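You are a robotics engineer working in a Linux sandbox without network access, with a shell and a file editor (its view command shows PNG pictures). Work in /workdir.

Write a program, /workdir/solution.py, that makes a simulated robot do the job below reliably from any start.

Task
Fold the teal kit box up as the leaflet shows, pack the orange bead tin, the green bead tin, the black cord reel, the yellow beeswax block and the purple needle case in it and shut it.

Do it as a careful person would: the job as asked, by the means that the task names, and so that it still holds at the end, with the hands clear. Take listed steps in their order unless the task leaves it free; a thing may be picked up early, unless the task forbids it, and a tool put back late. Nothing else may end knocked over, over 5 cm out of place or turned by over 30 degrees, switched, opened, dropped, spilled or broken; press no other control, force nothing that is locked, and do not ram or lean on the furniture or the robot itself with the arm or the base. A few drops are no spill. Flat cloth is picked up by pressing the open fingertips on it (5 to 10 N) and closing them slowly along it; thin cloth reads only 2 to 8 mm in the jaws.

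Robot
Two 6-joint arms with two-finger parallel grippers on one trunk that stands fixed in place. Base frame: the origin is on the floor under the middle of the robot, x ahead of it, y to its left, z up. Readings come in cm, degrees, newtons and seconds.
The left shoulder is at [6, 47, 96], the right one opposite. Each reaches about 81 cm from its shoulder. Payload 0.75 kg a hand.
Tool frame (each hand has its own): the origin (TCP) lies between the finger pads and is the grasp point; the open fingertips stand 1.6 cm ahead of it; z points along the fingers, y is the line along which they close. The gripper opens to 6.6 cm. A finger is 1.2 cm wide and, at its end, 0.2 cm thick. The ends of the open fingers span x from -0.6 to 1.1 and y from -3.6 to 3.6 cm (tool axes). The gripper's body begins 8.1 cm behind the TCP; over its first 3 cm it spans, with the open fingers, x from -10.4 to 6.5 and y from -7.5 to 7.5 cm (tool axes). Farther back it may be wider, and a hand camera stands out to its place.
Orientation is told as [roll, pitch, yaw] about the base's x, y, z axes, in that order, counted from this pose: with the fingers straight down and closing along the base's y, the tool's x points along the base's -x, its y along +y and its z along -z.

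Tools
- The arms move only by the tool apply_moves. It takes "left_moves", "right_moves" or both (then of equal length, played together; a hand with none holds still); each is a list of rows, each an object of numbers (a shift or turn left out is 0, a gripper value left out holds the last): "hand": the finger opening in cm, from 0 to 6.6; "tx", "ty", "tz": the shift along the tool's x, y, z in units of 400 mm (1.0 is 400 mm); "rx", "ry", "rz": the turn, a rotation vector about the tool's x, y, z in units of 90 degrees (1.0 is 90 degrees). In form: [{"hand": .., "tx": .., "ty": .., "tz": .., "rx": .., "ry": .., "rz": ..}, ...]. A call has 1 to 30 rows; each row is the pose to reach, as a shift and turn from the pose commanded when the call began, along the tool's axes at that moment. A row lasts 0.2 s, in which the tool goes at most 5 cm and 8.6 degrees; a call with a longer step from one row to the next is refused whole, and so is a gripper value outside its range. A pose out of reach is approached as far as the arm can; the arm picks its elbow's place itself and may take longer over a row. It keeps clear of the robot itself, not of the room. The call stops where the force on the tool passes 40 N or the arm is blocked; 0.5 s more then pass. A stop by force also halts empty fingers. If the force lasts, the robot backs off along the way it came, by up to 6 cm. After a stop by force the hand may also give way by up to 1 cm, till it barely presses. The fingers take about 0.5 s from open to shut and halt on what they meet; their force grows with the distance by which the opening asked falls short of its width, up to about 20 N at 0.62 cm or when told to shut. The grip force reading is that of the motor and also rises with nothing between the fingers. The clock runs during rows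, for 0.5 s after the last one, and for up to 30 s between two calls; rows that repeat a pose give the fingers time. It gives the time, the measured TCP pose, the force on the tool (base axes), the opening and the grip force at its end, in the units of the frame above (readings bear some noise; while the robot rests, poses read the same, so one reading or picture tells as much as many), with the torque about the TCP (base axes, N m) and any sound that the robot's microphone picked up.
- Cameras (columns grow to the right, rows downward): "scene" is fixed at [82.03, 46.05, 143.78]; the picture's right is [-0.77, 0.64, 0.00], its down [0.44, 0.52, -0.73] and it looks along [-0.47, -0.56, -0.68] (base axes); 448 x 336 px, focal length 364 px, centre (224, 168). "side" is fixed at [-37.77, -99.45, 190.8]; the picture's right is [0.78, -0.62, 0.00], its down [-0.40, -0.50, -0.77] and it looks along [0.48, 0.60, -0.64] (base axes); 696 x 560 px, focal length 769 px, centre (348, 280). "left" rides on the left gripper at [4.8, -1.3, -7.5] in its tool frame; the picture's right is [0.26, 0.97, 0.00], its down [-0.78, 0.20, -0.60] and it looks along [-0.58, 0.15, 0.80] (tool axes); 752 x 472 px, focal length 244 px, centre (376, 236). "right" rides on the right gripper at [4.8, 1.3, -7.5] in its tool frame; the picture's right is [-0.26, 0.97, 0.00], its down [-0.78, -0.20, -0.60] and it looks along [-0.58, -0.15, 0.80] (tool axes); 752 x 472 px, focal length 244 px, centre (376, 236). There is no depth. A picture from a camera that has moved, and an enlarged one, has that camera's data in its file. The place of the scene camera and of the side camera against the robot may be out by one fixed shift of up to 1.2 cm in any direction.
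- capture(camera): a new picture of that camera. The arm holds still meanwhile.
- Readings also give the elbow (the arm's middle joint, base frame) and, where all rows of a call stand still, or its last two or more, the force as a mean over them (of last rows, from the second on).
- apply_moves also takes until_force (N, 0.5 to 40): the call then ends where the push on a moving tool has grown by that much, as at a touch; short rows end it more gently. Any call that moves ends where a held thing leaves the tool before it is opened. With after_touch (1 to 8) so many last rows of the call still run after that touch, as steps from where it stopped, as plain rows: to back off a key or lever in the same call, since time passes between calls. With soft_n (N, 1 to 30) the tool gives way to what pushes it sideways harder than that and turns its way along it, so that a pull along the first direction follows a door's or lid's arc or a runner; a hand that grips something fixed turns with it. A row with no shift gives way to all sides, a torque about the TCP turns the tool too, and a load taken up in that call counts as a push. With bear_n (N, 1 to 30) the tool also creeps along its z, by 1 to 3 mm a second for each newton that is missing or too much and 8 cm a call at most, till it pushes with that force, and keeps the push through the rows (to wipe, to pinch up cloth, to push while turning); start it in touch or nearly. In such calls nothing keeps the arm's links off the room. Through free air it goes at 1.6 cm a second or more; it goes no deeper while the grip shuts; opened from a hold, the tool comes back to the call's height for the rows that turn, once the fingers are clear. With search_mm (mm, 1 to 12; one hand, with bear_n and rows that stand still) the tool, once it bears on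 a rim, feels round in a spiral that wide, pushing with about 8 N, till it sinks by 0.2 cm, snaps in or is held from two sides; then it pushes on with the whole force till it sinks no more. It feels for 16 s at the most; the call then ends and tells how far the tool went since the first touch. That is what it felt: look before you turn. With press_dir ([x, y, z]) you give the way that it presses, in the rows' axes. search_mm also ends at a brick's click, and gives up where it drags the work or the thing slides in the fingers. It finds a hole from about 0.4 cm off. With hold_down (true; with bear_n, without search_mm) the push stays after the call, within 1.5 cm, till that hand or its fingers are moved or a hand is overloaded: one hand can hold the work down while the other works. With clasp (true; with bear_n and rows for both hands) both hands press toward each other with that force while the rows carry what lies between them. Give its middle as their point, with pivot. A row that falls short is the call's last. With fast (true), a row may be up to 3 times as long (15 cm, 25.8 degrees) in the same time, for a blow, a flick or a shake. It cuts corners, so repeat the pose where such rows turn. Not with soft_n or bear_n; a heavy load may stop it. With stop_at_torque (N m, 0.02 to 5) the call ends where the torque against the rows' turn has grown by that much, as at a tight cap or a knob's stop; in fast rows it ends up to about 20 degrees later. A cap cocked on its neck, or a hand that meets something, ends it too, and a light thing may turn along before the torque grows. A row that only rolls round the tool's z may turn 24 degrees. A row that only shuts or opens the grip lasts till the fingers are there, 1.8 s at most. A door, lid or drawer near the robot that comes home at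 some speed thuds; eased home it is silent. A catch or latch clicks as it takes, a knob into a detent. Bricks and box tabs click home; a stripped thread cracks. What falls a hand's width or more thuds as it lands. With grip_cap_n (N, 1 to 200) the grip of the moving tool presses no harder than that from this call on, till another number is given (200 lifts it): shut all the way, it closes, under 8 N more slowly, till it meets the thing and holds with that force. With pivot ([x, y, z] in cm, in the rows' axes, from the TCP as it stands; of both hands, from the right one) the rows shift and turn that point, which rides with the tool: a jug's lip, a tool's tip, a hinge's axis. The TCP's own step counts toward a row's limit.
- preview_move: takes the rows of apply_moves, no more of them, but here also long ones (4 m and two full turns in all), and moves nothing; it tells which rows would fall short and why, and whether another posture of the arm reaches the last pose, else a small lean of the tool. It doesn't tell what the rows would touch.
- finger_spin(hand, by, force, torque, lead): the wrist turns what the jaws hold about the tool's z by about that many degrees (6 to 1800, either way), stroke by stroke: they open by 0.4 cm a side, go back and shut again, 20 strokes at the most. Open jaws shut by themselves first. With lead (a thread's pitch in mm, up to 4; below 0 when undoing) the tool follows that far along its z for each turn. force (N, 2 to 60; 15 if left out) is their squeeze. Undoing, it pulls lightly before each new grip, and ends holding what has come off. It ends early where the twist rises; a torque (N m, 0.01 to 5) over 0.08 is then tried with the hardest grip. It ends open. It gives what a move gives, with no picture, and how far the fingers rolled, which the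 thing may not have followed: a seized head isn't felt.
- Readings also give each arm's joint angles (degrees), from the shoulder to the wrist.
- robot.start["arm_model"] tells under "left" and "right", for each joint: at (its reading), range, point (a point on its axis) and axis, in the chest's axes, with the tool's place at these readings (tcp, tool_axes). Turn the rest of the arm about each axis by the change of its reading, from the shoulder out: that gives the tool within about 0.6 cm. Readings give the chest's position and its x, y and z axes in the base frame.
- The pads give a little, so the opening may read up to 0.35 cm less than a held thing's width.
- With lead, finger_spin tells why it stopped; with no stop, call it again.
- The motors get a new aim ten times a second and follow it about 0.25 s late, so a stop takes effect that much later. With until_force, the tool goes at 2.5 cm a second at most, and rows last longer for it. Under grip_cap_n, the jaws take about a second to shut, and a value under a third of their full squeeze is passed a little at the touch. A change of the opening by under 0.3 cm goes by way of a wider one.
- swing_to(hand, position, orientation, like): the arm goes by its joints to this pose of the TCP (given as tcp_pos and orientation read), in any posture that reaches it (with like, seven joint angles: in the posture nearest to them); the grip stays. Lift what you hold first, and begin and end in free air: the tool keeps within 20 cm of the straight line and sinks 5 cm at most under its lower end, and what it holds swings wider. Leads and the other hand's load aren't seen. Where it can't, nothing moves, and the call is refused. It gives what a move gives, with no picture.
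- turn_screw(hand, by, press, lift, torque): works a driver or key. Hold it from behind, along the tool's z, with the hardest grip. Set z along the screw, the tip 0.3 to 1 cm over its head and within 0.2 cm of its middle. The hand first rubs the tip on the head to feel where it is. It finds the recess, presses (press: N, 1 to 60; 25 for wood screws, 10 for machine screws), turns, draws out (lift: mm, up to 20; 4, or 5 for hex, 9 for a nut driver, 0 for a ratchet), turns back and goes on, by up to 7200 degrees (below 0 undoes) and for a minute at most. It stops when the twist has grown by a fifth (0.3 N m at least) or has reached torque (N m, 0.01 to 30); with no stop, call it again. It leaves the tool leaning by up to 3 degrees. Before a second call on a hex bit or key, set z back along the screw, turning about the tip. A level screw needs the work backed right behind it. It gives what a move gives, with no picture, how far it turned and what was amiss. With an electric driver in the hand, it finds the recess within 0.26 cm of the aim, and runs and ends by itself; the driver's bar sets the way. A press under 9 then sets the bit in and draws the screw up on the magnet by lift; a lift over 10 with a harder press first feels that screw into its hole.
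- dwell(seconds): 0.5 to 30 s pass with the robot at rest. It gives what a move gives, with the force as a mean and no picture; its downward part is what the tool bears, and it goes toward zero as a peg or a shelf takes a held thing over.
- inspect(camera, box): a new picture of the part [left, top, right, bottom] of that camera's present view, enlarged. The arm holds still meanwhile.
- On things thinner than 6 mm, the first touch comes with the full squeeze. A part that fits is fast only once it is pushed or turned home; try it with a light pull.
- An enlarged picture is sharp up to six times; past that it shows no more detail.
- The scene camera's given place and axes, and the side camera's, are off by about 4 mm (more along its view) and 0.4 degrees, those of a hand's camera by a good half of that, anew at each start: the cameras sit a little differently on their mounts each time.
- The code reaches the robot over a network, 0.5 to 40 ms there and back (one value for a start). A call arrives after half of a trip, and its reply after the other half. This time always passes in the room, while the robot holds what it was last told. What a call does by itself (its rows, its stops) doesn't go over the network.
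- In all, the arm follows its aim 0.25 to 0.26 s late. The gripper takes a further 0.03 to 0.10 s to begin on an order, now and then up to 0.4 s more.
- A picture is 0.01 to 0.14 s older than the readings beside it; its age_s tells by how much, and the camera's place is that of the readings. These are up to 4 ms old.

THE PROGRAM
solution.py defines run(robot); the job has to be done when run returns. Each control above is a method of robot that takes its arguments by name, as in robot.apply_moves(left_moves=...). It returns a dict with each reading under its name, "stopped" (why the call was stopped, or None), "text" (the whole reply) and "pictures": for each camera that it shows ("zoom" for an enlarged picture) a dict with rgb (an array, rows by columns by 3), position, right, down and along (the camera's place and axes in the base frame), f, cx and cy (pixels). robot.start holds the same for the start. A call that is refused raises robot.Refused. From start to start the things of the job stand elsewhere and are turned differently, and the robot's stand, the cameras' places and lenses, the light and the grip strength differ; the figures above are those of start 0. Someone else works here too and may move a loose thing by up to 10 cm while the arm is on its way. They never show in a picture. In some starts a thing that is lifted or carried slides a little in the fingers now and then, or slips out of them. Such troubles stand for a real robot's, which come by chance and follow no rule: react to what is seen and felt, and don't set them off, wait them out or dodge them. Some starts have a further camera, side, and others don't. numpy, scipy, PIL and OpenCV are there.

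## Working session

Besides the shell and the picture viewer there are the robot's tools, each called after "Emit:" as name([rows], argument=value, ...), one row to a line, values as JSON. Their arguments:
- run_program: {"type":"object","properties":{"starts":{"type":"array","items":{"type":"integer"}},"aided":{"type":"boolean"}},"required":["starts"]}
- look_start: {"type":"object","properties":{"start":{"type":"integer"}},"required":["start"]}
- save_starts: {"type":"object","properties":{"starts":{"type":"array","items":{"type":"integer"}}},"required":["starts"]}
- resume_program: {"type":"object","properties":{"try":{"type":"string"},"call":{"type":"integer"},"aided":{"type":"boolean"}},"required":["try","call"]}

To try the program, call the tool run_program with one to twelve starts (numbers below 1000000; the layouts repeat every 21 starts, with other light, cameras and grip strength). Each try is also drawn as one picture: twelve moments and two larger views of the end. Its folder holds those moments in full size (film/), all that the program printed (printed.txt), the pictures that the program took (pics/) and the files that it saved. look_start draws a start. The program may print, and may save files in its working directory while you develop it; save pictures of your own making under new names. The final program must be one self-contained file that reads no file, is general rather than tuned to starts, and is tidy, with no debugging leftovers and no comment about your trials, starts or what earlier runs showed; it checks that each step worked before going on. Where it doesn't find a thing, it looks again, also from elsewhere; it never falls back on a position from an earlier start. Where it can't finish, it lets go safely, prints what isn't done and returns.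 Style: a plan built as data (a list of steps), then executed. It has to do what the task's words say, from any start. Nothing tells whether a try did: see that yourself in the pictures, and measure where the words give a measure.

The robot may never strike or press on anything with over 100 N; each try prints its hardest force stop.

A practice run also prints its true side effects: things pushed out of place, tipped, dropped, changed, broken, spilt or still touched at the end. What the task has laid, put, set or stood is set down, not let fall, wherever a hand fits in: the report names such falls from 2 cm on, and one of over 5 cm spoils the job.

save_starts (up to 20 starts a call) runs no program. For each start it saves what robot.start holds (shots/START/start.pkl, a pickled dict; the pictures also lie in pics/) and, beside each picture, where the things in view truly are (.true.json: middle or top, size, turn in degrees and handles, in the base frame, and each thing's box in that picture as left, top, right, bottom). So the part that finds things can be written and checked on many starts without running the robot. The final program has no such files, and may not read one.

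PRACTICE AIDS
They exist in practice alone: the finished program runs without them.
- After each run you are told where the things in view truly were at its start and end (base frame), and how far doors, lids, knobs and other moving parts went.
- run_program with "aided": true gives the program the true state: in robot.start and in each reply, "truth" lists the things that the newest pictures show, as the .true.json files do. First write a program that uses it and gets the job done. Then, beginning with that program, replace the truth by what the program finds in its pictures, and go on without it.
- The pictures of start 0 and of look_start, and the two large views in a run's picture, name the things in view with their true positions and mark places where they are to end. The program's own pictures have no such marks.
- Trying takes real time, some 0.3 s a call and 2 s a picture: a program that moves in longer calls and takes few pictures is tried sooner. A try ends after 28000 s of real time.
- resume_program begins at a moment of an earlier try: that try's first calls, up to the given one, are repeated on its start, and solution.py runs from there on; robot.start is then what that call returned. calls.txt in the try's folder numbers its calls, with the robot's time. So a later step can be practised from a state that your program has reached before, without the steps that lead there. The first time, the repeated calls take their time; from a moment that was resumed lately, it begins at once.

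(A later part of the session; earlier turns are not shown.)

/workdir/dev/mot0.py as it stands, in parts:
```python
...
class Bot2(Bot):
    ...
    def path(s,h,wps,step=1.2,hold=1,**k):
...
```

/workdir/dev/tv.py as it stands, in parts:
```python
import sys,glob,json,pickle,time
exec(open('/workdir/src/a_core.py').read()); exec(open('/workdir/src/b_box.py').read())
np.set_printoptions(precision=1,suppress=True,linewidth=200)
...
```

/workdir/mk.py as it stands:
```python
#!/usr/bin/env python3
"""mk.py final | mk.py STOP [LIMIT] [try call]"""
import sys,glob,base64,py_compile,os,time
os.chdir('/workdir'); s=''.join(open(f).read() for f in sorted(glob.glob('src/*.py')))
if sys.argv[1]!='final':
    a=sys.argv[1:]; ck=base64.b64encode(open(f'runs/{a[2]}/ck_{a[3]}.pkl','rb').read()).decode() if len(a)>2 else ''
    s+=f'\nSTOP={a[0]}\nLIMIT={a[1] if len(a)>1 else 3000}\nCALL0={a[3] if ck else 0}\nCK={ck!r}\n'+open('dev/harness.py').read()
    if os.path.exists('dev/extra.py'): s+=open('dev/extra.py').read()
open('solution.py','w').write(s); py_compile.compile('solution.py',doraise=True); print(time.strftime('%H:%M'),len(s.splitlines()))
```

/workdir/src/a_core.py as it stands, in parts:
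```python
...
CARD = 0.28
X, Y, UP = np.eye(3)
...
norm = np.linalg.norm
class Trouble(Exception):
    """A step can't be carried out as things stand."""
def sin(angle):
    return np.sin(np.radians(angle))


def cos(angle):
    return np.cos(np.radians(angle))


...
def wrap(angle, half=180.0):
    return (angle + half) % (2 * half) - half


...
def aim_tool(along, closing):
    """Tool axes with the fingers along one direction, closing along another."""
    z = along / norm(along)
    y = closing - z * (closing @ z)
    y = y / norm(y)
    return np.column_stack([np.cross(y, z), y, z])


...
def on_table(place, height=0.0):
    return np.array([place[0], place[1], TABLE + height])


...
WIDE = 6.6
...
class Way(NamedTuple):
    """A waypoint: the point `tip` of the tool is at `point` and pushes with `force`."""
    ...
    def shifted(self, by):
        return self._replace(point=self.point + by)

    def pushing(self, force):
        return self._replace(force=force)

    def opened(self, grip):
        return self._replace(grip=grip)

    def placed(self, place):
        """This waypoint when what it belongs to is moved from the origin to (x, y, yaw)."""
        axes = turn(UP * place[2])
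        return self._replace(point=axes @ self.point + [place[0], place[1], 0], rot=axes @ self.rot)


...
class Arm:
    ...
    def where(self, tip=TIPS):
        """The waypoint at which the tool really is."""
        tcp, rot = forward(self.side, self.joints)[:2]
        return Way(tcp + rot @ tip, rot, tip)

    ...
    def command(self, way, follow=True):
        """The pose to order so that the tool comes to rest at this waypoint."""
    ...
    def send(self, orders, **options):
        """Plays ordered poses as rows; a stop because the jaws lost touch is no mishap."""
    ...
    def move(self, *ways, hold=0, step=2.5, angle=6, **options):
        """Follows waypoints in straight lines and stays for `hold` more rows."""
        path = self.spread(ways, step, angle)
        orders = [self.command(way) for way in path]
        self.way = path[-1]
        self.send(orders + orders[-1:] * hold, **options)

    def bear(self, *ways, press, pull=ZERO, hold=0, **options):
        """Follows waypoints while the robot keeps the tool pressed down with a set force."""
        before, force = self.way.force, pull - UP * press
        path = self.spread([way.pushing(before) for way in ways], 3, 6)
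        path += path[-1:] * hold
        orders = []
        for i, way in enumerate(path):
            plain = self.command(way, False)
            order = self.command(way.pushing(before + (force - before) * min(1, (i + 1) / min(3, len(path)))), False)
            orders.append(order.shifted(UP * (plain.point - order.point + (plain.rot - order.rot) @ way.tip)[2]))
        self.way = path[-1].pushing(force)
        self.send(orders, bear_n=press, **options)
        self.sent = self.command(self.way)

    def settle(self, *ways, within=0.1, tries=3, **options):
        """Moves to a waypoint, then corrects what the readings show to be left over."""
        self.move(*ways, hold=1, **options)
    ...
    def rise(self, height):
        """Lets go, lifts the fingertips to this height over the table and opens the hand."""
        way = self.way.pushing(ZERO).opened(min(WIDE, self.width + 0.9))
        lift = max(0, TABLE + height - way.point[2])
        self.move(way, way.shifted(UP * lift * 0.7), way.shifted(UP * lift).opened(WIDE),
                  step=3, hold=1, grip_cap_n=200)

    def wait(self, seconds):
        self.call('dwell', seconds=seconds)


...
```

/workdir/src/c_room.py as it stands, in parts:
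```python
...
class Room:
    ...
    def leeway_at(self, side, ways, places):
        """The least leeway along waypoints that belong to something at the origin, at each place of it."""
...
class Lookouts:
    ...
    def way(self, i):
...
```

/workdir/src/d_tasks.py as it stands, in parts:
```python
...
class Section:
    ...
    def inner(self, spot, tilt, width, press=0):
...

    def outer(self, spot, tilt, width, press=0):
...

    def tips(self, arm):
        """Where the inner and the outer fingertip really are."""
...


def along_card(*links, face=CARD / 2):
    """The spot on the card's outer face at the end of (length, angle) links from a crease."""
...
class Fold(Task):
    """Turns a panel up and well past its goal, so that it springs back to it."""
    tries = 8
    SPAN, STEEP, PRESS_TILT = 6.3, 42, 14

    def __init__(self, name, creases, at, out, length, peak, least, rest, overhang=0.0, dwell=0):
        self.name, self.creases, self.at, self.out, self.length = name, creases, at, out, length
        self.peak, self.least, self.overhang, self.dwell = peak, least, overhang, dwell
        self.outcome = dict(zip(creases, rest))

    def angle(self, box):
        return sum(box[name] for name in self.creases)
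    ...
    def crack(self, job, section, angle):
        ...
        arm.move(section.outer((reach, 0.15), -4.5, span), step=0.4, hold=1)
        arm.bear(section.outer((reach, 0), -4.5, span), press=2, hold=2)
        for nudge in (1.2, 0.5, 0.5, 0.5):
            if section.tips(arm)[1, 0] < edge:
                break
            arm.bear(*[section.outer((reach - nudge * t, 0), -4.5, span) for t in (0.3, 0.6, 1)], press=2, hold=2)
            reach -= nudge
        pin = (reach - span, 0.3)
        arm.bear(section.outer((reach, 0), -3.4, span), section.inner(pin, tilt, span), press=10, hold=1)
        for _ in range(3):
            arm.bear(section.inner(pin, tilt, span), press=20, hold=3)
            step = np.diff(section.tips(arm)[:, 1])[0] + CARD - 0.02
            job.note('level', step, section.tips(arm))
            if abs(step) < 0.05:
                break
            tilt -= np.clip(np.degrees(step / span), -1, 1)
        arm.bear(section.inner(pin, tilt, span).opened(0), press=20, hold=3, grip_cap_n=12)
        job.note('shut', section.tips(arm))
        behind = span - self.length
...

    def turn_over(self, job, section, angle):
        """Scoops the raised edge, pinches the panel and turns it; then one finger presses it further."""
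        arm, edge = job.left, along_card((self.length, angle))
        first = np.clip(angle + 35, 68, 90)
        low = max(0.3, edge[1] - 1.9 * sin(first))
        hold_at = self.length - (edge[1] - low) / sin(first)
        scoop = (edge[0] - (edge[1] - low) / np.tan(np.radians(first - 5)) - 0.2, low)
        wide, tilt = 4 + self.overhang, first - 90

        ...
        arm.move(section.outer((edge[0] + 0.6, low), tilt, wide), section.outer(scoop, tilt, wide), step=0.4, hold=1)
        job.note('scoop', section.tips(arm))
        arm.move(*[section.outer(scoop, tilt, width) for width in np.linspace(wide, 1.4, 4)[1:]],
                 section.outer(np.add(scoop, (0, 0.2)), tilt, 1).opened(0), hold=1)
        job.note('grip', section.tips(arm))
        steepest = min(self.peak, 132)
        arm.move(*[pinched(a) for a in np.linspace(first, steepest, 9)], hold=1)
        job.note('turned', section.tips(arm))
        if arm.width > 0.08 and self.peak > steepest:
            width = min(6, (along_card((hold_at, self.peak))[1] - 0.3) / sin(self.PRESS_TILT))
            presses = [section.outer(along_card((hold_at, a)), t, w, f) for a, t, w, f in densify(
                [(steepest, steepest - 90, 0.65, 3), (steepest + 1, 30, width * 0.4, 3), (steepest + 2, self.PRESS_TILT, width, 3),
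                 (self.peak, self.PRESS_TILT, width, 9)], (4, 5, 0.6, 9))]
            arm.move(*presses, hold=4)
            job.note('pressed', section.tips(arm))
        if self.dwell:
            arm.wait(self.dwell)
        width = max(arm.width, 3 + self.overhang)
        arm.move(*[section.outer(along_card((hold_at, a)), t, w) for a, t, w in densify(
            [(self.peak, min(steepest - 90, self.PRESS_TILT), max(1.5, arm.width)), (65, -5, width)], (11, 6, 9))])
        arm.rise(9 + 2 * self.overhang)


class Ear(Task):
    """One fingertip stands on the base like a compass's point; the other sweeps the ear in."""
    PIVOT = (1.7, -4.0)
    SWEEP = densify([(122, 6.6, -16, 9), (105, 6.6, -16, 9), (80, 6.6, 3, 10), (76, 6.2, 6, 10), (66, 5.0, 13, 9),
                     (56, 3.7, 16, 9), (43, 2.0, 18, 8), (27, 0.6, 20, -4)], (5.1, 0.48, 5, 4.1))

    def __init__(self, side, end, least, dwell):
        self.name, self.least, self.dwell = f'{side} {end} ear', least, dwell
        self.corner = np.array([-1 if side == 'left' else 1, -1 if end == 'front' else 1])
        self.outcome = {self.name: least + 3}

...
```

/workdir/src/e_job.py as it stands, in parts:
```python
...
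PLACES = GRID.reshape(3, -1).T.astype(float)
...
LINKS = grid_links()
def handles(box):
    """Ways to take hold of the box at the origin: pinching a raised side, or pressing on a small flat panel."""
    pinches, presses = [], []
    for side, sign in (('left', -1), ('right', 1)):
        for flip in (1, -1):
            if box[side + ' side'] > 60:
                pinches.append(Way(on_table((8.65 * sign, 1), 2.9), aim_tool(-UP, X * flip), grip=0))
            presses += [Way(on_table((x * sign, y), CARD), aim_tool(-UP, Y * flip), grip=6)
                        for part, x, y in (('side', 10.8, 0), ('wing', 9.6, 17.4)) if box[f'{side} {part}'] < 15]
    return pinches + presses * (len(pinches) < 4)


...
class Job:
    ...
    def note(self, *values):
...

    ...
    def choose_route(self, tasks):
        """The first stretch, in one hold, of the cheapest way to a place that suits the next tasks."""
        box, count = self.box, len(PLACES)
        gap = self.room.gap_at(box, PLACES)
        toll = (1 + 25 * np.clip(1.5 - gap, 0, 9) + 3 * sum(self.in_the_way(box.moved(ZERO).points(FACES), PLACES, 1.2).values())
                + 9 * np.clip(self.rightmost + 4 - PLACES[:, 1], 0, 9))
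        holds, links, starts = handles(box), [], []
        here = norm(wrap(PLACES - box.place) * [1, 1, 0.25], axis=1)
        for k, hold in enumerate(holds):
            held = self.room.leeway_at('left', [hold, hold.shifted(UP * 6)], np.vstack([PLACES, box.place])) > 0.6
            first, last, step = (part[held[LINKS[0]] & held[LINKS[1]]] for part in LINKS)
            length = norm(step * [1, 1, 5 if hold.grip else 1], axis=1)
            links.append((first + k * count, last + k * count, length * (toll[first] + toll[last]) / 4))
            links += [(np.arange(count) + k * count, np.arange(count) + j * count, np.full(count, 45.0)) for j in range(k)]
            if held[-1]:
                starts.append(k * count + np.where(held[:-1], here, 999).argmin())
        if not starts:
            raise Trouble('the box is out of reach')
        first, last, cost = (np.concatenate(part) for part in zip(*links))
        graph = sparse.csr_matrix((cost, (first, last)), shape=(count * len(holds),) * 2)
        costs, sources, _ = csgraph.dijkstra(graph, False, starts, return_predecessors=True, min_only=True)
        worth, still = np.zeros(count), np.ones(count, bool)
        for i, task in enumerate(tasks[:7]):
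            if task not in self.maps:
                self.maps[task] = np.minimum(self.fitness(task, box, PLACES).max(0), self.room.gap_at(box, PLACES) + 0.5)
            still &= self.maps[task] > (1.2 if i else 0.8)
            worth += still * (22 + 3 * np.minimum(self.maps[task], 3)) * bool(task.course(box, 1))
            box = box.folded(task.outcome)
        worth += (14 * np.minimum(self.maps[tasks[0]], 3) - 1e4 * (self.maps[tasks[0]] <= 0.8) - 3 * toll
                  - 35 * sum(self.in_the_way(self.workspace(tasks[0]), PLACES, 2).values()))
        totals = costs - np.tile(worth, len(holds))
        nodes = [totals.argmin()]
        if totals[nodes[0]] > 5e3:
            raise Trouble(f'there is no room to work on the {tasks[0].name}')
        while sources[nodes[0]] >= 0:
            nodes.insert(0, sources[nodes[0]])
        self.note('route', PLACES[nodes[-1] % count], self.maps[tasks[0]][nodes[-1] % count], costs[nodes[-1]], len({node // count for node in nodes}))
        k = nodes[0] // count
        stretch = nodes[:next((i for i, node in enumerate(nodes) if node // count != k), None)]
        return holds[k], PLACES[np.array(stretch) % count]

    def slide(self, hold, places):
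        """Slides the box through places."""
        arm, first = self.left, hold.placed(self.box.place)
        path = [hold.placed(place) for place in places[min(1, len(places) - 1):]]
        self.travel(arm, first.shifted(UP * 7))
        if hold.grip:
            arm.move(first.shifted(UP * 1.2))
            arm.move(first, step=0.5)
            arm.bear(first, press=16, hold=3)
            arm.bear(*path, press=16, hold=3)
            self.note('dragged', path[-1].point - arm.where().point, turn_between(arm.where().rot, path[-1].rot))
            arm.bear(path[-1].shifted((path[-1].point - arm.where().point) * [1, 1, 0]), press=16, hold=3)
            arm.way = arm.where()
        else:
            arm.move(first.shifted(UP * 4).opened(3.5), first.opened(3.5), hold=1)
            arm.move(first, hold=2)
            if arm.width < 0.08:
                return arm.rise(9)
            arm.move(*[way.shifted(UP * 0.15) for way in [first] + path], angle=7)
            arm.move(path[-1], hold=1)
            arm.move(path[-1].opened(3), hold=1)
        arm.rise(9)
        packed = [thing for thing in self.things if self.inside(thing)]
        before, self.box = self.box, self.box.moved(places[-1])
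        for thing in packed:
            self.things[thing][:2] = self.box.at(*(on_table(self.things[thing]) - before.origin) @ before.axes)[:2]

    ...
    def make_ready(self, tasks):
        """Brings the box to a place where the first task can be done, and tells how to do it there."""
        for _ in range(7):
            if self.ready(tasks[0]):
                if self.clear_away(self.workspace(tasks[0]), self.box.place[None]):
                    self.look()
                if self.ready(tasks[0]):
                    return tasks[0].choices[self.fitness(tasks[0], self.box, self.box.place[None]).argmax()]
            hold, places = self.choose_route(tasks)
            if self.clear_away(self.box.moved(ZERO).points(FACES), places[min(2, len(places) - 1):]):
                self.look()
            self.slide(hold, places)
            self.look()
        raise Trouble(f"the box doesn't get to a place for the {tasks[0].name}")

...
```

```bash
cd /workdir && for s in 9 0 4; do echo "== $s"; grep -v ' end \| look \|^= est' runs/079_start$s/log.txt | head -42 | cut -c1-170; done
```

```text
== 9
survey [37.71,7.16,-82.75]  @37.9,7.4,-82 t0 [-0.61,-0.2] [-0.46,0.49] [-0.45,-0.6] [-0.67,-0.09] [-0.4,-0.5]
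# left side call 43 t=48
  51 level 0.13 [[-2.24,0.17],[4.05,0.04]] w6.30 g0 F18 | LS1 @38.0,7.2,-82 t0
  52 level 0.04 [[-2.26,0.17],[4.04,-0.05]] w6.30 g1 F22 | LS0 @38.0,7.2,-82 t0
  53 shut [[-2.24,0.16],[4.03,-0.04]] w6.27 g10 F20 | LS0 @37.9,7.2,-82 t0
  54 tilt [[-2.23,0.15],[4.01,0.21]] w6.24 g10 F23 | LS4 @37.9,7.2,-82 t0
  55 tilt [[-2.21,0.21],[3.72,1.59]] w6.09 g10 F23 | LS23 @37.9,7.2,-82 t0
  56 tilt [[-1.92,0.26],[1.99,2.3]] w4.41 g0 F18 | LS10 @37.8,7.4,-82 t0
  57 tilt [[-0.62,0.38],[-0.13,0.85]] w0.69 g0 F14 | LS10 @37.1,8.7,-82 t0
  STOP stopped in row 3 (left hand): the force on the tool passed its limit at 50 N (the readings are from after the stop); the commanded
! left side: stopped in row 3 (left hand): the force on the tool passed its limit at 50 N (the readings are from after the stop); the commanded pose is now the measured o
= tru LS10 RB1 @37.4,8.1,-81 t0
# left side call 64 t=84
  73 level 0.14 [[-2.66,0.17],[3.67,0.05]] w6.33 g0 F19 | LS10 @37.6,7.5,-81 t0
  74 level 0.08 [[-2.65,0.16],[3.65,-0.02]] w6.30 g0 F22 | LS9 @37.6,7.5,-81 t0
  75 level -0.01 [[-2.62,0.21],[3.65,-0.06]] w6.27 g0 F20 | LS9 @37.6,7.5,-81 t0
  76 shut [[-2.28,0.18],[3.62,-0.06]] w5.91 g10 F22 | LS9 @37.6,7.6,-81 t0
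  77 tilt [[-2.26,0.17],[3.62,0.17]] w5.88 g10 F22 | LS12 @37.6,7.6,-81 t0
  78 tilt [[-2.26,0.2],[3.29,1.52]] w5.70 g10 F24 | LS32 @37.6,7.6,-81 t0
  79 tilt [[-1.85,0.29],[2.52,2.73]] w5.01 g7 F24 | LS52 @37.6,7.6,-81 t0
  80 tilt [[-0.85,0.37],[1.86,3.17]] w3.90 g10 F20 | LS59 @37.6,7.2,-81 t0
= tru LS29 RB1 @37.5,7.3,-81 t0
# left side call 85 t=120
  88 scoop [[-0.89,1.72],[2.79,0.26]] w3.96 g0 F1 | LS29 @37.6,7.2,-81 t0
  89 grip [[1.15,1.95],[1.73,1.7]] w0.63 g18 F2 | LS48 @37.6,6.9,-82 t0
  90 turned [[-1.55,1.89],[-1.42,2.01]] w0.18 g33 F7 | LS131 @37.5,7.3,-81 t0
  91 pressed [[-5.37,0.21],[-1.09,1.39]] w4.44 g0 F21 | LS66 @38.8,3.5,-79 t0
= tru LS63 RB1 @39.0,3.0,-79 t0
# left side call 95 t=143
  95 route [40.0,14.0,-130.0] 4.08 14.44 1 w6.60 g0 F-1 | LS63 @39.0,3.0,-79 t0
! left side: the box is out of reach
= tru LS50 RB1 @39.5,2.0,-78 t0
# left side call 104 t=157
! left side: the box is out of reach
= tru LS50 RB1 @39.5,2.0,-78 t0
# left side call 107 t=160
! left side: the box is out of reach
= tru LS50 RB1 @39.5,2.0,-78 t0
# left side call 110 t=163
! left side: the box is out of reach
= tru LS50 RB1 @39.5,2.0,-78 t0
# left side call 113 t=166
== 0
survey [38.58,0.33,14.62]  @37.9,0.2,14 t0 [0.59,0.47] [-0.1,1.18] [0.95,-0.05] [0.75,0.0] [1.0,0.04]
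# left side call 42 t=42
  42 route [44.0,14.0,40.0] 3.05 23.15 1 w6.61 g0 F-2 | LS0 @37.9,0.2,14 t0
  47 dragged [3.06,1.28,-0.0] [1.49,-0.94,-3.55] w5.95 g0 F17 | LS-0 @42.5,10.1,24 t0
  61 level 0.05 [[-2.64,0.15],[3.66,-0.06]] w6.30 g1 F18 | LS0 @45.8,11.9,26 t0
  62 level 0.04 [[-2.64,0.15],[3.66,-0.07]] w6.30 g0 F22 | LS0 @45.8,11.9,26 t0
  63 shut [[-2.64,0.15],[3.61,-0.07]] w6.26 g12 F23 | LS0 @45.8,11.9,26 t0
  64 tilt [[-2.62,0.16],[3.64,0.19]] w6.26 g11 F21 | LS4 @45.8,11.9,26 t0
  65 tilt [[-2.64,0.18],[3.33,1.52]] w6.12 g12 F26 | LS22 @45.8,11.9,26 t0
  66 tilt [[-1.88,0.27],[-0.79,0.84]] w1.23 g0 F17 | LS5 @45.0,12.0,25 t0
  67 tilt [[-1.42,0.28],[-1.42,0.28]] w0.00 g6 F20 | LS5 @44.5,11.9,25 t0
  STOP stopped in row 2 (left hand): the force on the tool passed its limit at 46 N (the readings are from after the stop); the commanded
! left side: stopped in row 2 (left hand): the force on the tool passed its limit at 46 N (the readings are from after the stop); the commanded pose is now the measured o
= tru LS5 @44.5,11.7,25 t0
# left side call 74 t=96
  84 level 0.04 [[-2.67,0.19],[3.66,-0.03]] w6.33 g1 F18 | LS5 @45.1,12.1,25 t0
  85 shut [[-2.67,0.19],[3.59,-0.03]] w6.26 g11 F17 | LS5 @45.1,12.2,25 t0
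  86 tilt [[-2.67,0.19],[3.59,0.23]] w6.26 g10 F20 | LS9 @45.1,12.2,25 t0
  87 tilt [[-2.64,0.23],[3.31,1.51]] w6.09 g11 F24 | LS26 @45.1,12.2,25 t0
  88 tilt [[-2.09,0.29],[2.5,2.76]] w5.21 g9 F24 | LS47 @45.1,12.2,25 t0
  89 tilt [[-0.87,0.38],[1.95,3.09]] w3.92 g11 F22 | LS52 @45.4,12.4,25 t0
= tru LS24 @45.5,12.4,25 t0
# left side call 96 t=131
  99 scoop [[-0.68,1.7],[2.99,0.23]] w3.95 g0 F2 | LS24 @45.8,12.5,25 t0
  100 grip [[1.19,1.33],[2.18,0.91]] w1.08 g20 F2 | LS25 @46.8,13.1,26 t0
  101 turned [[-2.74,2.37],[-2.58,2.51]] w0.21 g20 F12 | LS133 @45.9,13.0,25 t0
  102 pressed [[-5.23,0.21],[-0.67,1.44]] w4.72 g0 F20 | LS67 @48.5,13.7,26 t0
= tru LS67 @49.2,13.9,27 t0
# left side call 106 t=153
  106 route [42.0,14.0,50.0] 3.12 5.20 1 w6.58 g0 F-3 | LS67 @49.2,13.9,27 t0
  118 scoop [[-2.43,2.15],[1.56,2.16]] w3.99 g1 F-4 | LS67 @42.1,13.4,50 t0
  119 grip [[0.78,2.68],[0.99,2.68]] w0.21 g20 F-1 | LS88 @41.6,12.6,50 t1
  120 turned [[-1.44,1.79],[-1.28,1.93]] w0.21 g20 F7 | LS132 @41.7,13.4,49 t0
  121 pressed [[-4.96,0.24],[-0.7,1.35]] w4.41 g0 F17 | LS75 @43.4,15.3,50 t0
= tru LS71 @44.2,16.3,52 t0
# left side call 125 t=185
  128 scoop [[-2.78,2.3],[1.21,2.29]] w3.99 g0 F-4 | LS71 @44.2,16.3,52 t0
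  129 grip [[0.44,2.59],[0.65,2.59]] w0.21 g20 F-0 | LS88 @43.9,15.8,52 t0
  130 turned [[-1.52,1.86],[-1.36,2.0]] w0.21 g20 F7 | LS132 @43.8,16.1,51 t0
  131 pressed [[-4.15,0.2],[-1.85,0.79]] w2.38 g0 F21 | LS95 @45.1,18.1,53 t0
= tru LS64 @45.7,18.6,54 t0
# left side call 135 t=206
== 4
survey [38.87,36.89,-133.93]  @38.5,36.5,-134 t0 [0.56,0.61] [-0.29,0.56] [0.35,0.0] [0.35,0.1] [0.63,0.02]
# right side call 40 t=45
  48 level 0.02 [[-2.62,0.13],[3.67,-0.11]] w6.29 g0 F20 | RS0 @39.0,36.9,-135 t0
  49 shut [[-2.62,0.13],[3.62,-0.12]] w6.25 g9 F20 | RS0 @39.0,36.9,-135 t0
  50 tilt [[-2.58,0.14],[3.65,0.19]] w6.23 g10 F21 | RS4 @39.0,36.9,-135 t0
  51 tilt [[-2.58,0.15],[3.4,1.44]] w6.12 g10 F27 | RS21 @39.0,36.9,-135 t0
  52 tilt [[-2.28,0.22],[1.59,2.21]] w4.35 g0 F18 | RS11 @38.7,36.8,-135 t0
  53 tilt [[-1.08,0.29],[-0.36,0.94]] w0.97 g0 F15 | RS11 @37.7,36.3,-135 t0
  STOP stopped in row 3 (left hand): the force on the tool passed its limit at 63 N (the readings are from after the stop); the commanded
! right side: stopped in row 3 (left hand): the force on the tool passed its limit at 63 N (the readings are from after the stop); the commanded pose is now the measured 
= tru RS11 @37.6,36.1,-134 t0
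# right side call 60 t=78
  60 route [42.0,26.0,-130.0] 4.75 5.83 1 w6.59 g0 F-3 | RS11 @37.6,36.1,-134 t0
  65 dragged [0.71,-2.53,0.02] [-2.42,0.68,2.04] w5.89 g0 F19 | RS11 @40.3,29.7,-138 t0
  78 level 0.03 [[-2.91,0.11],[3.41,-0.12]] w6.33 g0 F23 | RS12 @41.9,27.8,-140 t0
  79 shut [[-2.96,0.11],[3.3,-0.14]] w6.27 g9 F22 | RS11 @41.9,27.9,-140 t0
  80 tilt [[-2.95,0.12],[3.27,0.16]] w6.23 g10 F23 | RS15 @41.9,27.9,-140 t0
  81 tilt [[-2.91,0.15],[2.97,1.42]] w6.02 g10 F26 | RS34 @41.9,27.9,-140 t0
  82 tilt [[-2.76,0.2],[2.08,2.71]] w5.45 g7 F24 | RS56 @41.9,27.9,-140 t0
  83 tilt [[-1.95,0.31],[1.31,3.38]] w4.48 g7 F23 | RS71 @41.9,27.9,-140 t0
= tru RS34 @42.0,27.9,-140 t0
# right side call 90 t=130
  93 scoop [[-1.04,2.07],[2.7,0.63]] w4.01 g0 F1 | RS34 @42.0,28.0,-140 t0
  94 grip [[1.08,1.79],[1.82,1.49]] w0.80 g33 F8 | RS40 @42.7,28.5,-140 t0
  95 turned [[-2.08,2.08],[-1.95,2.2]] w0.17 g33 F10 | RS132 @42.0,28.1,-140 t0
  96 pressed [[-5.34,0.16],[-1.03,1.3]] w4.45 g0 F20 | RS66 @45.3,30.2,-142 t0
= tru RS64 @45.7,30.3,-142 t0
# right side call 100 t=152
  103 scoop [[-2.24,1.93],[1.77,1.93]] w4.01 g0 F2 | RS64 @45.7,30.4,-142 t0
  104 grip [[0.85,2.49],[1.02,2.49]] w0.17 g33 F-4 | RS90 @44.9,29.8,-142 t0
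  105 turned [[-1.11,1.79],[-0.99,1.91]] w0.17 g32 F7 | RS133 @45.1,30.1,-143 t0
  106 pressed [[-5.08,0.15],[-0.82,1.29]] w4.41 g0 F19 | RS70 @48.6,31.9,-146 t0
= tru RS70 @49.0,32.2,-147 t0
# right side call 110 t=172
  113 scoop [[-2.62,2.14],[1.35,2.15]] w3.97 g0 F3 | RS70 @49.0,32.2,-147 t0
  114 grip [[0.58,2.58],[0.75,2.58]] w0.17 g33 F0 | RS90 @48.2,32.1,-147 t0
  115 turned [[-1.1,1.79],[-0.97,1.91]] w0.17 g33 F7 | RS133 @48.2,32.2,-147 t0
  116 pressed [[-4.91,0.16],[-0.68,1.34]] w4.39 g0 F22 | RS89 @50.1,32.9,-149 t0
= tru RS73 @51.1,33.7,-152 t0
# right side call 120 t=192
  123 scoop [[-1.94,1.81],[2.07,1.82]] w4.01 g0 F1 | RS73 @51.1,33.7,-152 t0
  124 grip [[1.26,2.17],[1.43,2.17]] w0.17 g33 F1 | RS90 @49.9,33.1,-152 t0
```

```bash
cd /workdir && cat dev/p2.py | head -120; grep -n "def stroke" -A28 dev/prim.py | head -60
```

```text
import re
VERB=[]
def blockpts(xs,ys,zs): return [(x,y,z) for x in xs for y in ys for z in zs]
BODY=np.array(blockpts((-2.7,1.9),(-7.6,0,7.6),(-7.1,-9.9))+blockpts((4,6.6),(-3.3,3.3),(-6.8,-9.3))+blockpts((-11.9,-8),(-2.7,2.7),(-9.2,-13.6))+blockpts((-4.3,2.5),(-3,3),(-14,-18,-23)))
QLO=np.radians([-170,-100,5,-172,-102,-172]); QHI=np.radians([170,67,175,172,123,172])
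def margin(h,poses):
    m=9.; q0=None; why=''
    for P,R,tv,*_ in poses:
        p=P-R@tv; q=ik(h,p,R,q0)
        if q is None: return -99,'reach'
        if q0 is not None and abs(q-q0).max()>2.5: return -50,'wrap'
        q0=q; X=p+BODY@R.T
        c={'joint':np.degrees(min((q-QLO).min(),(QHI-q).min()))/5,'reach':59-np.linalg.norm(p-R[:,2]*HAND-shoulder(h)),'platform':np.maximum(X[:,0]-20.5,X[:,2]-83.5).min(),'leaflet':np.maximum(65+(X[:,2]-74)*.3-X[:,0],X[:,1]-22).min(),'mat':np.maximum(np.maximum(38-X[:,0],37-X[:,1]),X[:,2]-83).min()}
        k=min(c,key=c.get)
        if c[k]<m: m,why=c[k],k
    return m,why
def flip(H,fn):
    out=[]
    for s in (1,-1): H.s=s; out.append((*margin(H.h,fn()),s))
    m,why,H.s=max(out); print('flip',[(round(a,1),w) for a,w,_ in out])
    if m<-2: raise RuntimeError('no room')
def resync(b,h): b.cmd[h]=b.pose(h); b.qd[h]=b.qm(h); b.des[h]=b.true(h); b.dir[h]*=0; b.F[h]=np.zeros(3)
def bear(b,h,wps,n,hold=0,chunk=10,goon=False,**k):
    out=[(P-R@tv,R,g) for P,R,tv,_,g in wps]; out+=[out[-1]]*hold
    while out:
        p0,Ra=b.des[h]; pc,Rc=b.cmd[h]; off=pc-p0; D=Rc@Ra.T
        ps,out=out[:chunk],out[chunk:]
        rows=b.rows(h,[(p+off,D@R,g) for p,R,g in ps])
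        r=b.note(b.r.apply_moves(**{h+'_moves':rows},bear_n=n,press_dir=f1(Rc.T@-UP,3),hold_down=True,**k),'bear')
        b.cmd[h]=(ps[-1][0]+off,D@ps[-1][1]); b.des[h]=ps[-1][:2]
        if VERB: VERB[0]()
        if r['stopped']:
            print('STOPPED',r['stopped'][:70]); resync(b,h); m=re.search(r'row (\d+)',r['stopped'])
            if not(goon and m and 'held' in r['stopped']): break
            i=int(m[1])-1; b.des[h]=ps[max(0,i-1)][:2]; out=ps[max(i,1):]+out
    return r
def rel(b,h,wps,**k):
    p0,Ra=b.des[h]; pc,Rc=b.cmd[h]; off=pc-p0; D=Rc@Ra.T
    r=b.play(h,[(P-R@tv+off,D@R,g) for P,R,tv,_,g in wps],**k); P,R,tv=wps[-1][:3]; b.des[h]=(P-R@tv,R)
    if r['stopped']: resync(b,h)
    return r
def edge(L,th): t=np.radians(th); return np.array([L*np.cos(t)+.14*np.sin(t),.14+L*np.sin(t)-.14*np.cos(t)])
def tips(H):
    b,h=H.b,H.h; p,R=b.true(h); w=H.w(); M=np.array([H.u,UP])
    return M@(p+R@[0,H.s*w/2,TIP]-H.O),M@(p+R@[0,-H.s*w/2,TIP]-H.O)
def grip(H): return H.b.last[H.h+'_gripper_force']
def logged(b,H,names,f):
    log=[]; VERB[:]=[lambda:log.append('%s(w%.2f g%.0f)'%('/'.join('%.0f'%now(b,n) for n in names),H.w(),grip(H)))]
    r=f(); VERB[:]=[]; print(names[0],*log); return r
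def leave(b,h,wide=6.6,up=8,slow=False):
    p,R=b.des[h]; w=b.last[h+'_gripper_width']; z=np.zeros(3)
    rel(b,h,[(p+UP*t*2,R,z,0,w+(wide-w)*t) for t in(.25,.5,.75,1)]+[(p+UP*(2+(up-2)*t),R,z,0,wide) for t in(.33,.67,1)])
def crack(b,h,O,u,L,names,tops=(17,30),N=26,G=15,Y=.3,w=6.3,dwell=0,over=0):
    c,B=frame(b); H=Hinge(b,h,c+B@O,B@u); t0=-4.5; L=edge(L,sum(now(b,n) for n in names))[0]; x=L+.5
    flip(H,lambda:[H.A(x-w,z,t,w) for z in(0,8) for t in (-4,15,max(tops))])
    goto(b,h,H.Bf(x+over,8,t0,w)); b.drive(h,[H.Bf(x+over,5,t0,w,g=w),H.Bf(x,1.,t0,w)]); b.drive(h,[H.Bf(x,.15,t0,w)],hold=1,step=.4)
    bear(b,h,[H.Bf(x,0,t0,w)],2,hold=2)
    for k in range(4):
        d=tips(H)[1][0]-(L-.1)
        if d<.1: break
        d=min(d+.7,1.4) if k==0 else .5
        bear(b,h,[H.Bf(x-d*t,0,t0,w) for t in(.3,.6,1)],2,hold=2); x-=d
    f=-2.3; a=x-w; H.st('slid')
    bear(b,h,[H.Bf(x,0,t,w) for t in (-3.7,-3,-2.6)]+[H.A(a,.3,f,w)],10,hold=1)
    bear(b,h,[H.A(a,.3,f,w)],N,hold=3)
    for n,top in enumerate(tops):
        order=H.w()-(G/33 if n==0 else .62)
        for k in range(4):
            bear(b,h,[H.A(a,.3,f,w,g=order)],N,hold=2); H.st('tight')
            if grip(H)>G-4: break
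            order-=max(.31,(G-grip(H))/33); f+=.3
        w=H.w()
        r=logged(b,H,names,lambda:bear(b,h,[H.A(a,zA(t),t,w-.6*(max(t,0)/32)**2) for t in np.arange(f+1.5,top+.1,1.5)],N,hold=1,chunk=7))
        if n+1==len(tops) or r['stopped']: break
        f=-1.8; wo=min(6.6,w+.3); bear(b,h,[H.A(a,zA(t),t,wo,g=wo) for t in np.linspace(top,f,int(top/5)+2)],N,hold=1,goon=True); H.st('back')
    if dwell: b.note(b.r.dwell(seconds=dwell),'dwell'); H.st('dwelt')
    leave(b,h); H.st('up')
def roll(b,h,O,u,L,names,top=140,dwell=0,th0=48):
    c,B=frame(b); H=Hinge(b,h,c+B@O,B@u); e=edge(L,sum(now(b,n) for n in names)); f=th0-90; w=3.4
    zb=max(.35,e[1]-1.9); x=e[0]-(e[1]-zb)/np.tan(np.radians(th0-5))-.2
    flip(H,lambda:[H.Bf(x+3,6,f,w),H.Bf(e[0]+1,0,f,w)]+[held(H,t,2.5,0) for t in(48,70,90,115,top)])
    goto(b,h,H.Bf(x+3,6,f,w)); b.drive(h,[H.Bf(e[0]+1.2,1.2+zb,f,w,g=w)]); b.drive(h,[H.Bf(e[0]+.6,zb,f,w),H.Bf(x,zb,f,w)],hold=1,step=.4); H.st('scoop')
    s=max(2.2,min(L-1.1,x+.1)); b.drive(h,[H.Bf(x,zb,f,w,g=0)],hold=2); H.st('grip')
    if H.w()>.1:
        b.drive(h,[held(H,th0,s,0),held(H,top,s,0)],hold=1,ang=6); H.st('over')
        if dwell: b.note(b.r.dwell(seconds=dwell),'dwell')
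        b.drive(h,[held(H,88,s,0),held(H,88,s,0,3),held(H,88,9,0)],ang=7); H.st('free')
    else: b.drive(h,[H.Bf(x+3,6,f,w,g=w)])
def carry(b,h,sx,c1,yaw1):
    c,B=frame(b); H=Hinge(b,h,c+B@[sx*8.65,0,0],B@[sx,0,0]); B1=rv([0,0,yaw1]); H1=Hinge(b,h,np.array([*c1,74.])+B1@[sx*8.65,0,0],B1@[sx,0,0])
    H.s=H1.s=min((1,-1),key=lambda s:max(abs(ik(h,K.O+UP*4,toolR(-UP,-K.u*s))[5]) for K in (H,H1)))
    goto(b,h,held(H,90,9,0)); b.drive(h,[held(H,84,7,0,4),held(H,84,2.8,0)],hold=1); b.drive(h,[held(H,84,2.8,0,0)],hold=2); H.st('grip')
    b.drive(h,[held(H,90,3,0),held(H1,90,3,0)],hold=2,ang=7); b.drive(h,[held(H1,88,2.8,0,3),held(H1,88,2.8,0),held(H1,88,9,0)]); H1.st('carried'); b.cap(h)
def ear(b,h,sx,sy,N=14,A=(2.0,-3.0),dwell=0):
    name=('left' if sx<0 else 'right')+(' front' if sy<0 else ' back')+' ear'
    c,B=frame(b); O=c+B@[sx*8.65,sy*6.1,0]; I=B@[-sx,0,0]; Fw=B@[0,sy,0]; A=np.array(A); PA=O+I*A[0]+Fw*A[1]
    path=np.array([(-2.1,2.1),(-1.1,2.75),(.3,3.2),(1.9,2.9),(3.2,1.3),(3.6,-.6),(3.2,-1.9),A+(.55,.3)])
    t=np.r_[0,np.cumsum(np.linalg.norm(np.diff(path,axis=0),axis=1))]; tt=np.linspace(0,t[-1],200); Bs=np.c_[np.interp(tt,t,path[:,0]),np.interp(tt,t,path[:,1])]-A
    ws=np.minimum(6.6,np.linalg.norm(Bs,axis=1)); an=np.unwrap(np.arctan2(Bs[:,1],Bs[:,0])); keep=[0]
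    lean=np.interp(range(200),[0,50,170,199],[-18,-18,12,12]); phi=np.interp(range(200),[0,120,199],[9,10,3])
    for i in range(200):
        if np.hypot(np.degrees(an[i]-an[keep[-1]]),lean[i]-lean[keep[-1]])>5 or abs(ws[i]-ws[keep[-1]])>.45 or i==199: keep.append(i)
    def pose(i,s,z=.3,g=None):
        u=I*np.cos(an[i])+Fw*np.sin(an[i]); lat=I*np.sin(an[i])-Fw*np.cos(an[i])
        R=rv(np.cross(u,UP)*phi[i])@rv(np.cross(UP,lat)*lean[i])@toolR(-UP,-u*s); return (PA+UP*(z+.6*abs(np.sin(np.radians(lean[i])))),R,np.array([0,s*ws[i]/2,TIP]),None,g)
    def cost(s):
        q=np.array([ik(h,PA+UP*2,pose(i,s)[1])[5] for i in keep]); return np.abs(np.unwrap(q)).max()
    H=Hinge(b,h,O,I); flip(H,lambda:[pose(i,H.s) for i in keep]); s=H.s
    goto(b,h,pose(0,s,8)); b.drive(h,[pose(0,s,6,6.6),pose(0,s,1.5),pose(0,s)],hold=1); bear(b,h,[pose(0,s)],N,hold=3); H.st('down')
    g=6.6; rows=[]
    for i in keep[1:]:
        if abs(ws[i]-g)>.3: g=ws[i]
        rows.append(pose(i,s,.3,g))
    logged(b,H,[name,name.split()[0]+' side'],lambda:bear(b,h,rows,N,hold=2,goon=True,chunk=6))
    if dwell: b.note(b.r.dwell(seconds=dwell),'dwell')
    back=[i for i in keep if ws[i]>3.6][-1]
    rel(b,h,[pose(i,s,.3+2.5*(k+1)/len(keep[keep.index(back):]),ws[i]) for k,i in enumerate(keep[keep.index(back):][::-1])]+[pose(back,s,z) for z in(4.5,7,9)]); H.st('up')

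def run(robot):
    b=Bot2(robot,DQ9); b.F={h:np.zeros(3) for h in SIDE}; b.cap('side'); frame(b); b.cap('scene'); frame(b); b.cap('left')
```

```bash
cd /workdir && grep -ln "stroke" dev/*.py; grep -h -A16 "def stroke" dev/*.py | head -50
```

```text
dev/e17.py
dev/e18.py
dev/e25.py
dev/e27.py
dev/e30.py
dev/e31.py
dev/e32.py
dev/e33.py
dev/p2.py
def strokepath(chain,a,rest,goal,cap=40,squeeze=.25,inset=1.2):
    A=np.array([a,.35]); E,_=outer(chain,rest); f=-2.; v=E-A; d0=v@[np.sin(np.radians(2)),1]; out=[]
    for th in np.arange(rest,goal+1,2.):
        E,d=outer(chain,th); v=E-A
        if th<cap+85:
            f=min(cap,np.degrees(np.arctan2(v[1],v[0])-np.arcsin(min(1,d0/np.linalg.norm(v))))) if f<cap else cap
            t=np.radians(f); w=v@[np.cos(t),np.sin(t)]-.087*(v@[-np.sin(t),np.cos(t)])
        else:
            v=E-d*inset-A; f=np.clip(np.degrees(np.arctan2(v[1],v[0])),5,cap); t=np.radians(f); n=np.array([d[1],-d[0]]); w=((E-A)@n)/(n@[np.cos(t),np.sin(t)])
        out.append((f,max(0,w-squeeze)))
    return out
def stroke(b,h,O,u,chain,names,goal,amax=9,N=22,dwell=0,cap=40,rest=None,**k):
    if rest is None: rest=sum(now(b,n) for n in names)-2
    a=max(outer(chain,rest)[0][0]-6.35,-amax); path=strokepath(chain,a,rest,goal,cap,**k)
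    c,B=frame(b); H=Hinge(b,h,c+B@O,B@u); w=6.6; f0=-2
    flip(H,lambda:[H.A(a,9,f0,w),H.A(a,0,f0,w)]+[H.A(a,.3,*p) for p in path[::4]])
    goto(b,h,H.A(a,10,f0,w)); b.drive(h,[H.A(a,1.5,f0,w,g=w)]); b.drive(h,[H.A(a,.5,f0,w)],hold=1,step=.5); bear(b,h,[H.A(a,.3,f0,w)],N,hold=4); H.st('down a=%.1f'%a)
    g=w; rows=[]; p0=(f0,w)
    for f,o in path:
        n=int(np.ceil(max(abs(f-p0[0])/2.5,abs(o-p0[1])/.2,.1)))
        for t in np.arange(1,n+1)/n:
            ff,oo=p0[0]+(f-p0[0])*t,p0[1]+(o-p0[1])*t
            if g-oo>.15: g=max(0,min(g-.31,oo))
            rows.append(H.A(a,zA(ff),ff,oo+.2,g=g))
        p0=(f,o)
    logged(b,H,names,lambda:bear(b,h,rows,N,hold=2,chunk=6,goon=True)); H.st('end')
    if dwell: b.note(b.r.dwell(seconds=dwell),'dwell')
    o=np.linspace(g+.5,6.6,int((6.6-g)/.5)+3); bear(b,h,[H.A(a,zA(t),t,x,g=min(x,6.6)) for t,x in zip(np.linspace(f,min(f,12),len(o)),o)],N,goon=True,chunk=30)
--
def strokepath(chain,a,rest,goal,cap=42,squeeze=.25,inset=1.2):
    A=np.array([a,.35]); E,_=outer(chain,rest); v=E-A; d0=v@[np.sin(np.radians(2)),1]; out=[]
    for th in np.arange(rest,goal+1,2.):
        E,d=outer(chain,th); v=E-A; f=np.degrees(np.arctan2(v[1],v[0])-np.arcsin(min(1,d0/np.linalg.norm(v))))
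        f=min(cap,max(f,np.interp(th,[rest,115],[-2,cap])))
        if th>115: f=np.clip(np.degrees(np.arctan2(*(v-d*inset)[::-1])),5,cap)
        t=np.radians(f); e=np.array([np.cos(t),np.sin(t)]); n=np.array([d[1],-d[0]]); w=v@e-.087*(v@[-e[1],e[0]])
        if th>f+70: w=max(w,(v@n)/(n@e))
        out.append((f,max(0,w-squeeze)))
    return out
def pinch(b,h,O,u,chain,names,top=140,dwell=0,th0=None,deep=2.2):
    rest=sum(now(b,n) for n in names); c,B=frame(b); H=Hinge(b,h,c+B@O,B@u); e,_=outer(chain,rest)
    th0=th0 or min(90,max(68,rest+35)); f=th0-90; w=4.; t0=np.radians(th0)
    zb=max(.3,e[1]-deep*np.sin(t0)); d=(e[1]-zb)/np.sin(t0); x=e[0]-(e[1]-zb)/np.tan(t0-np.radians(5))-.2
    def at(th,lag,g=None):
        E,_=outer(chain,th-lag); t=np.radians(th); P=E-d*np.array([np.cos(t),np.sin(t)])+[0,.2]
        return H.Bf(P[0],P[1],th-90,.3+d*np.tan(np.radians(lag)),g=g)
--
def stroke(b,h,O,u,chain,names,goal,amax=9,N=22,dwell=0,cap=40,rest=None,over=0,pull=3,**k):
    if rest is None: rest=sum(now(b,n) for n in names)-2
    a=max(outer(chain,rest)[0][0]-6.35,-amax); path=strokepath(chain,a,rest,goal,cap,**k)
```

```bash
cd /workdir && python3 - <<'E'
p='src/a_core.py'; s=open(p).read()
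s=s.replace("""        self.way = path[-1].pushing(force)
        self.send(orders, bear_n=press, **options)
        self.sent = self.command(self.way)
""","""        self.send(orders, bear_n=press, **options)
        last = path[-1]
        self.way = last.shifted(UP * (self.where(last.tip).point - last.point)[2]).pushing(force)
        self.sent = self.command(self.way)
""")
open(p,'w').write(s)
p='src/d_tasks.py'; s=open(p).read()
a=s.index("        for _ in range(3):\n            arm.bear(section.inner(pin, tilt, span), press=20")
b=s.index("    def turn_over")
s=s[:a]+'''        for steepest in (14, self.STEEP)[angle > 6:]:
            for _ in range(3):
                arm.bear(section.inner(pin, tilt, span), press=20, hold=3)
                step = np.diff(section.tips(arm)[:, 1])[0] + CARD - 0.02
                job.note('level', step, section.tips(arm))
                if abs(step) < 0.05:
                    break
                tilt -= np.clip(np.degrees(step / span), -1, 1)
            arm.bear(section.inner(pin, tilt, span).opened(0), press=20, hold=3, grip_cap_n=12)
            job.note('shut', section.tips(arm))
            behind = span - self.length
            arm.bear(*[section.inner((pin[0], 0.3 + 0.2 * sin(max(t, 0))), t,
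                                     behind * cos(t) + np.sqrt(self.length ** 2 - (behind * sin(t)) ** 2)).opened(0)
                       for t in (*(tilt + np.arange(0.7, 3, 0.7)), *np.arange(2, steepest + 2.5, 2.5))], press=20, hold=4)
            job.note('tilt', section.tips(arm))
            pin = (section.tips(arm)[0, 0], 0.3)
            arm.way = arm.way._replace(grip=None)
            if steepest < self.STEEP:
                arm.bear(section.inner(pin, steepest, WIDE), section.inner(pin, tilt + 1, WIDE), press=20, hold=1)
                span = WIDE
        arm.bear(*[section.inner(pin, self.STEEP, w) for w in np.linspace(arm.width, WIDE, 4)], press=8, hold=1)
        arm.rise(9)

'''+s[b:]
s=s.replace("            arm.way = arm.way._replace(grip=None)\n","")
a=s.index("        if arm.width > 0.08 and self.peak > steepest:")
b=s.index("class Ear")
s=s[:a]+'''        if arm.width > 0.08 and self.peak > steepest:
            return self.press_on(job, section)
        if self.dwell:
            arm.wait(self.dwell)
        arm.move(*[section.outer(along_card((hold_at, a)), a - 90, 3 + self.overhang) for a in np.linspace(steepest, 70, 6)])
        arm.rise(9 + 2 * self.overhang)

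    def press_on(self, job, section):
        """The inner finger lets go and holds the card down, while the outer one bends the panel further."""
        arm, tilt = job.left, self.STEEP
        tip = section.tips(arm)[1]
        arm.move(section.outer(tip, tilt, (tip[1] - CARD) / sin(tilt), 3), hold=2)
        pin, width = section.tips(arm)[0], arm.width
        job.note('opened', section.tips(arm))
        arm.bear(section.inner(pin, tilt, width).opened(None), press=22, hold=2)
        width -= (tip[1] - 0.23) / cos(tilt) * np.tan(np.radians(self.peak - 90 - tilt))
        arm.bear(section.inner(pin, tilt, width).opened(width - 0.3), press=22, hold=4)
        job.note('pressed', section.tips(arm))
        if self.dwell:
            arm.wait(self.dwell)
        arm.bear(*[section.inner(pin, t, w) for t, w in np.linspace((tilt, width + 0.6), (8, 6), 7)], press=12)
        arm.rise(9)


'''+s[b:]
s=s.replace("SPAN, STEEP, PRESS_TILT = 6.3, 42, 14","SPAN, STEEP = 6.3, 42")
open(p,'w').write(s)

p='src/e_job.py'; s=open(p).read()
s=s.replace("""            if box[side + ' side'] > 60:
                pinches.append(Way(on_table((8.65 * sign, 1), 2.9), aim_tool(-UP, X * flip), grip=0))
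""","""            if box[side + ' side'] > 45:
                spot = along_card((2.8, box[side + ' side']), face=0)
                pinches.append(Way(on_table(((8.65 + spot[0]) * sign, 1), spot[1]), aim_tool(-UP, X * flip), grip=0))
""")
a=s.index("        holds, links, starts = handles(box), [], []")
b=s.index("        worth, still = ")
s=s[:a]+'''        holds, links, starts = [(arm, hold) for arm in self.arms for hold in handles(box)], [], []
        here = norm(wrap(PLACES - box.place) * [1, 1, 0.25], axis=1)
        for k, (arm, hold) in enumerate(holds):
            held = self.room.leeway_at(arm.side, [hold, hold.shifted(UP * 6)], np.vstack([PLACES, box.place])) > 0.6
            first, last, step = (part[held[LINKS[0]] & held[LINKS[1]]] for part in LINKS)
            length = norm(step * [1, 1, 5 if hold.grip else 1], axis=1) * (1 + (arm is self.right))
            links.append((first + k * count, last + k * count, length * (toll[first] + toll[last]) / 4))
            cells = np.flatnonzero(held[:-1])
            links.append((cells + k * count, cells + len(holds) * count, np.full(len(cells), 22.0)))
            if held[-1] and here[cells].min() < 4:
                starts.append(k * count + cells[here[cells].argmin()])
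        if not starts:
            raise Trouble('the box is out of reach')
        first, last, cost = (np.concatenate(part) for part in zip(*links))
        graph = sparse.csr_matrix((cost, (first, last)), shape=(count * (len(holds) + 1),) * 2)
        costs, sources, _ = csgraph.dijkstra(graph, False, starts, return_predecessors=True, min_only=True)
'''+s[b:]
s=s.replace("totals = costs - np.tile(worth, len(holds))","totals = costs - np.tile(worth, len(holds) + 1)")
s=s.replace("return holds[k], PLACES[np.array(stretch) % count]","return *holds[k], PLACES[np.array(stretch) % count]")
s=s.replace('''    def slide(self, hold, places):
        """Slides the box through places."""
        arm, first = self.left, hold.placed(self.box.place)''','''    def slide(self, arm, hold, places):
        """Slides the box through places."""
        first = hold.placed(self.box.place)''')
s=s.replace("press=16","press=10")
s=s.replace("arm.move(first.shifted(UP * 4).opened(3.5), first.opened(3.5), hold=1)","arm.move(first.shifted(UP * 4).opened(4.5), first.opened(4.5), hold=1)")
s=s.replace("arm.move(path[-1].opened(3), hold=1)","arm.move(path[-1].opened(4.5), hold=1)")
s=s.replace("            hold, places = self.choose_route(tasks)","            arm, hold, places = self.choose_route(tasks)").replace("self.slide(hold, places)","self.slide(arm, hold, places)")
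open(p,'w').write(s)
E
cat > lg.sh <<'E'
#!/bin/bash
# lg.sh RUN START [grep -v pattern] [from] [count]
grep -v " end \| look \|^= est${3:+\\|$3}" runs/$1_start$2/log.txt | tail -n +${4:-1} | head -${5:-60} | cut -c1-150
E
chmod +x lg.sh; ./mk.py 2 1200
```

```text
00:50 1902
```

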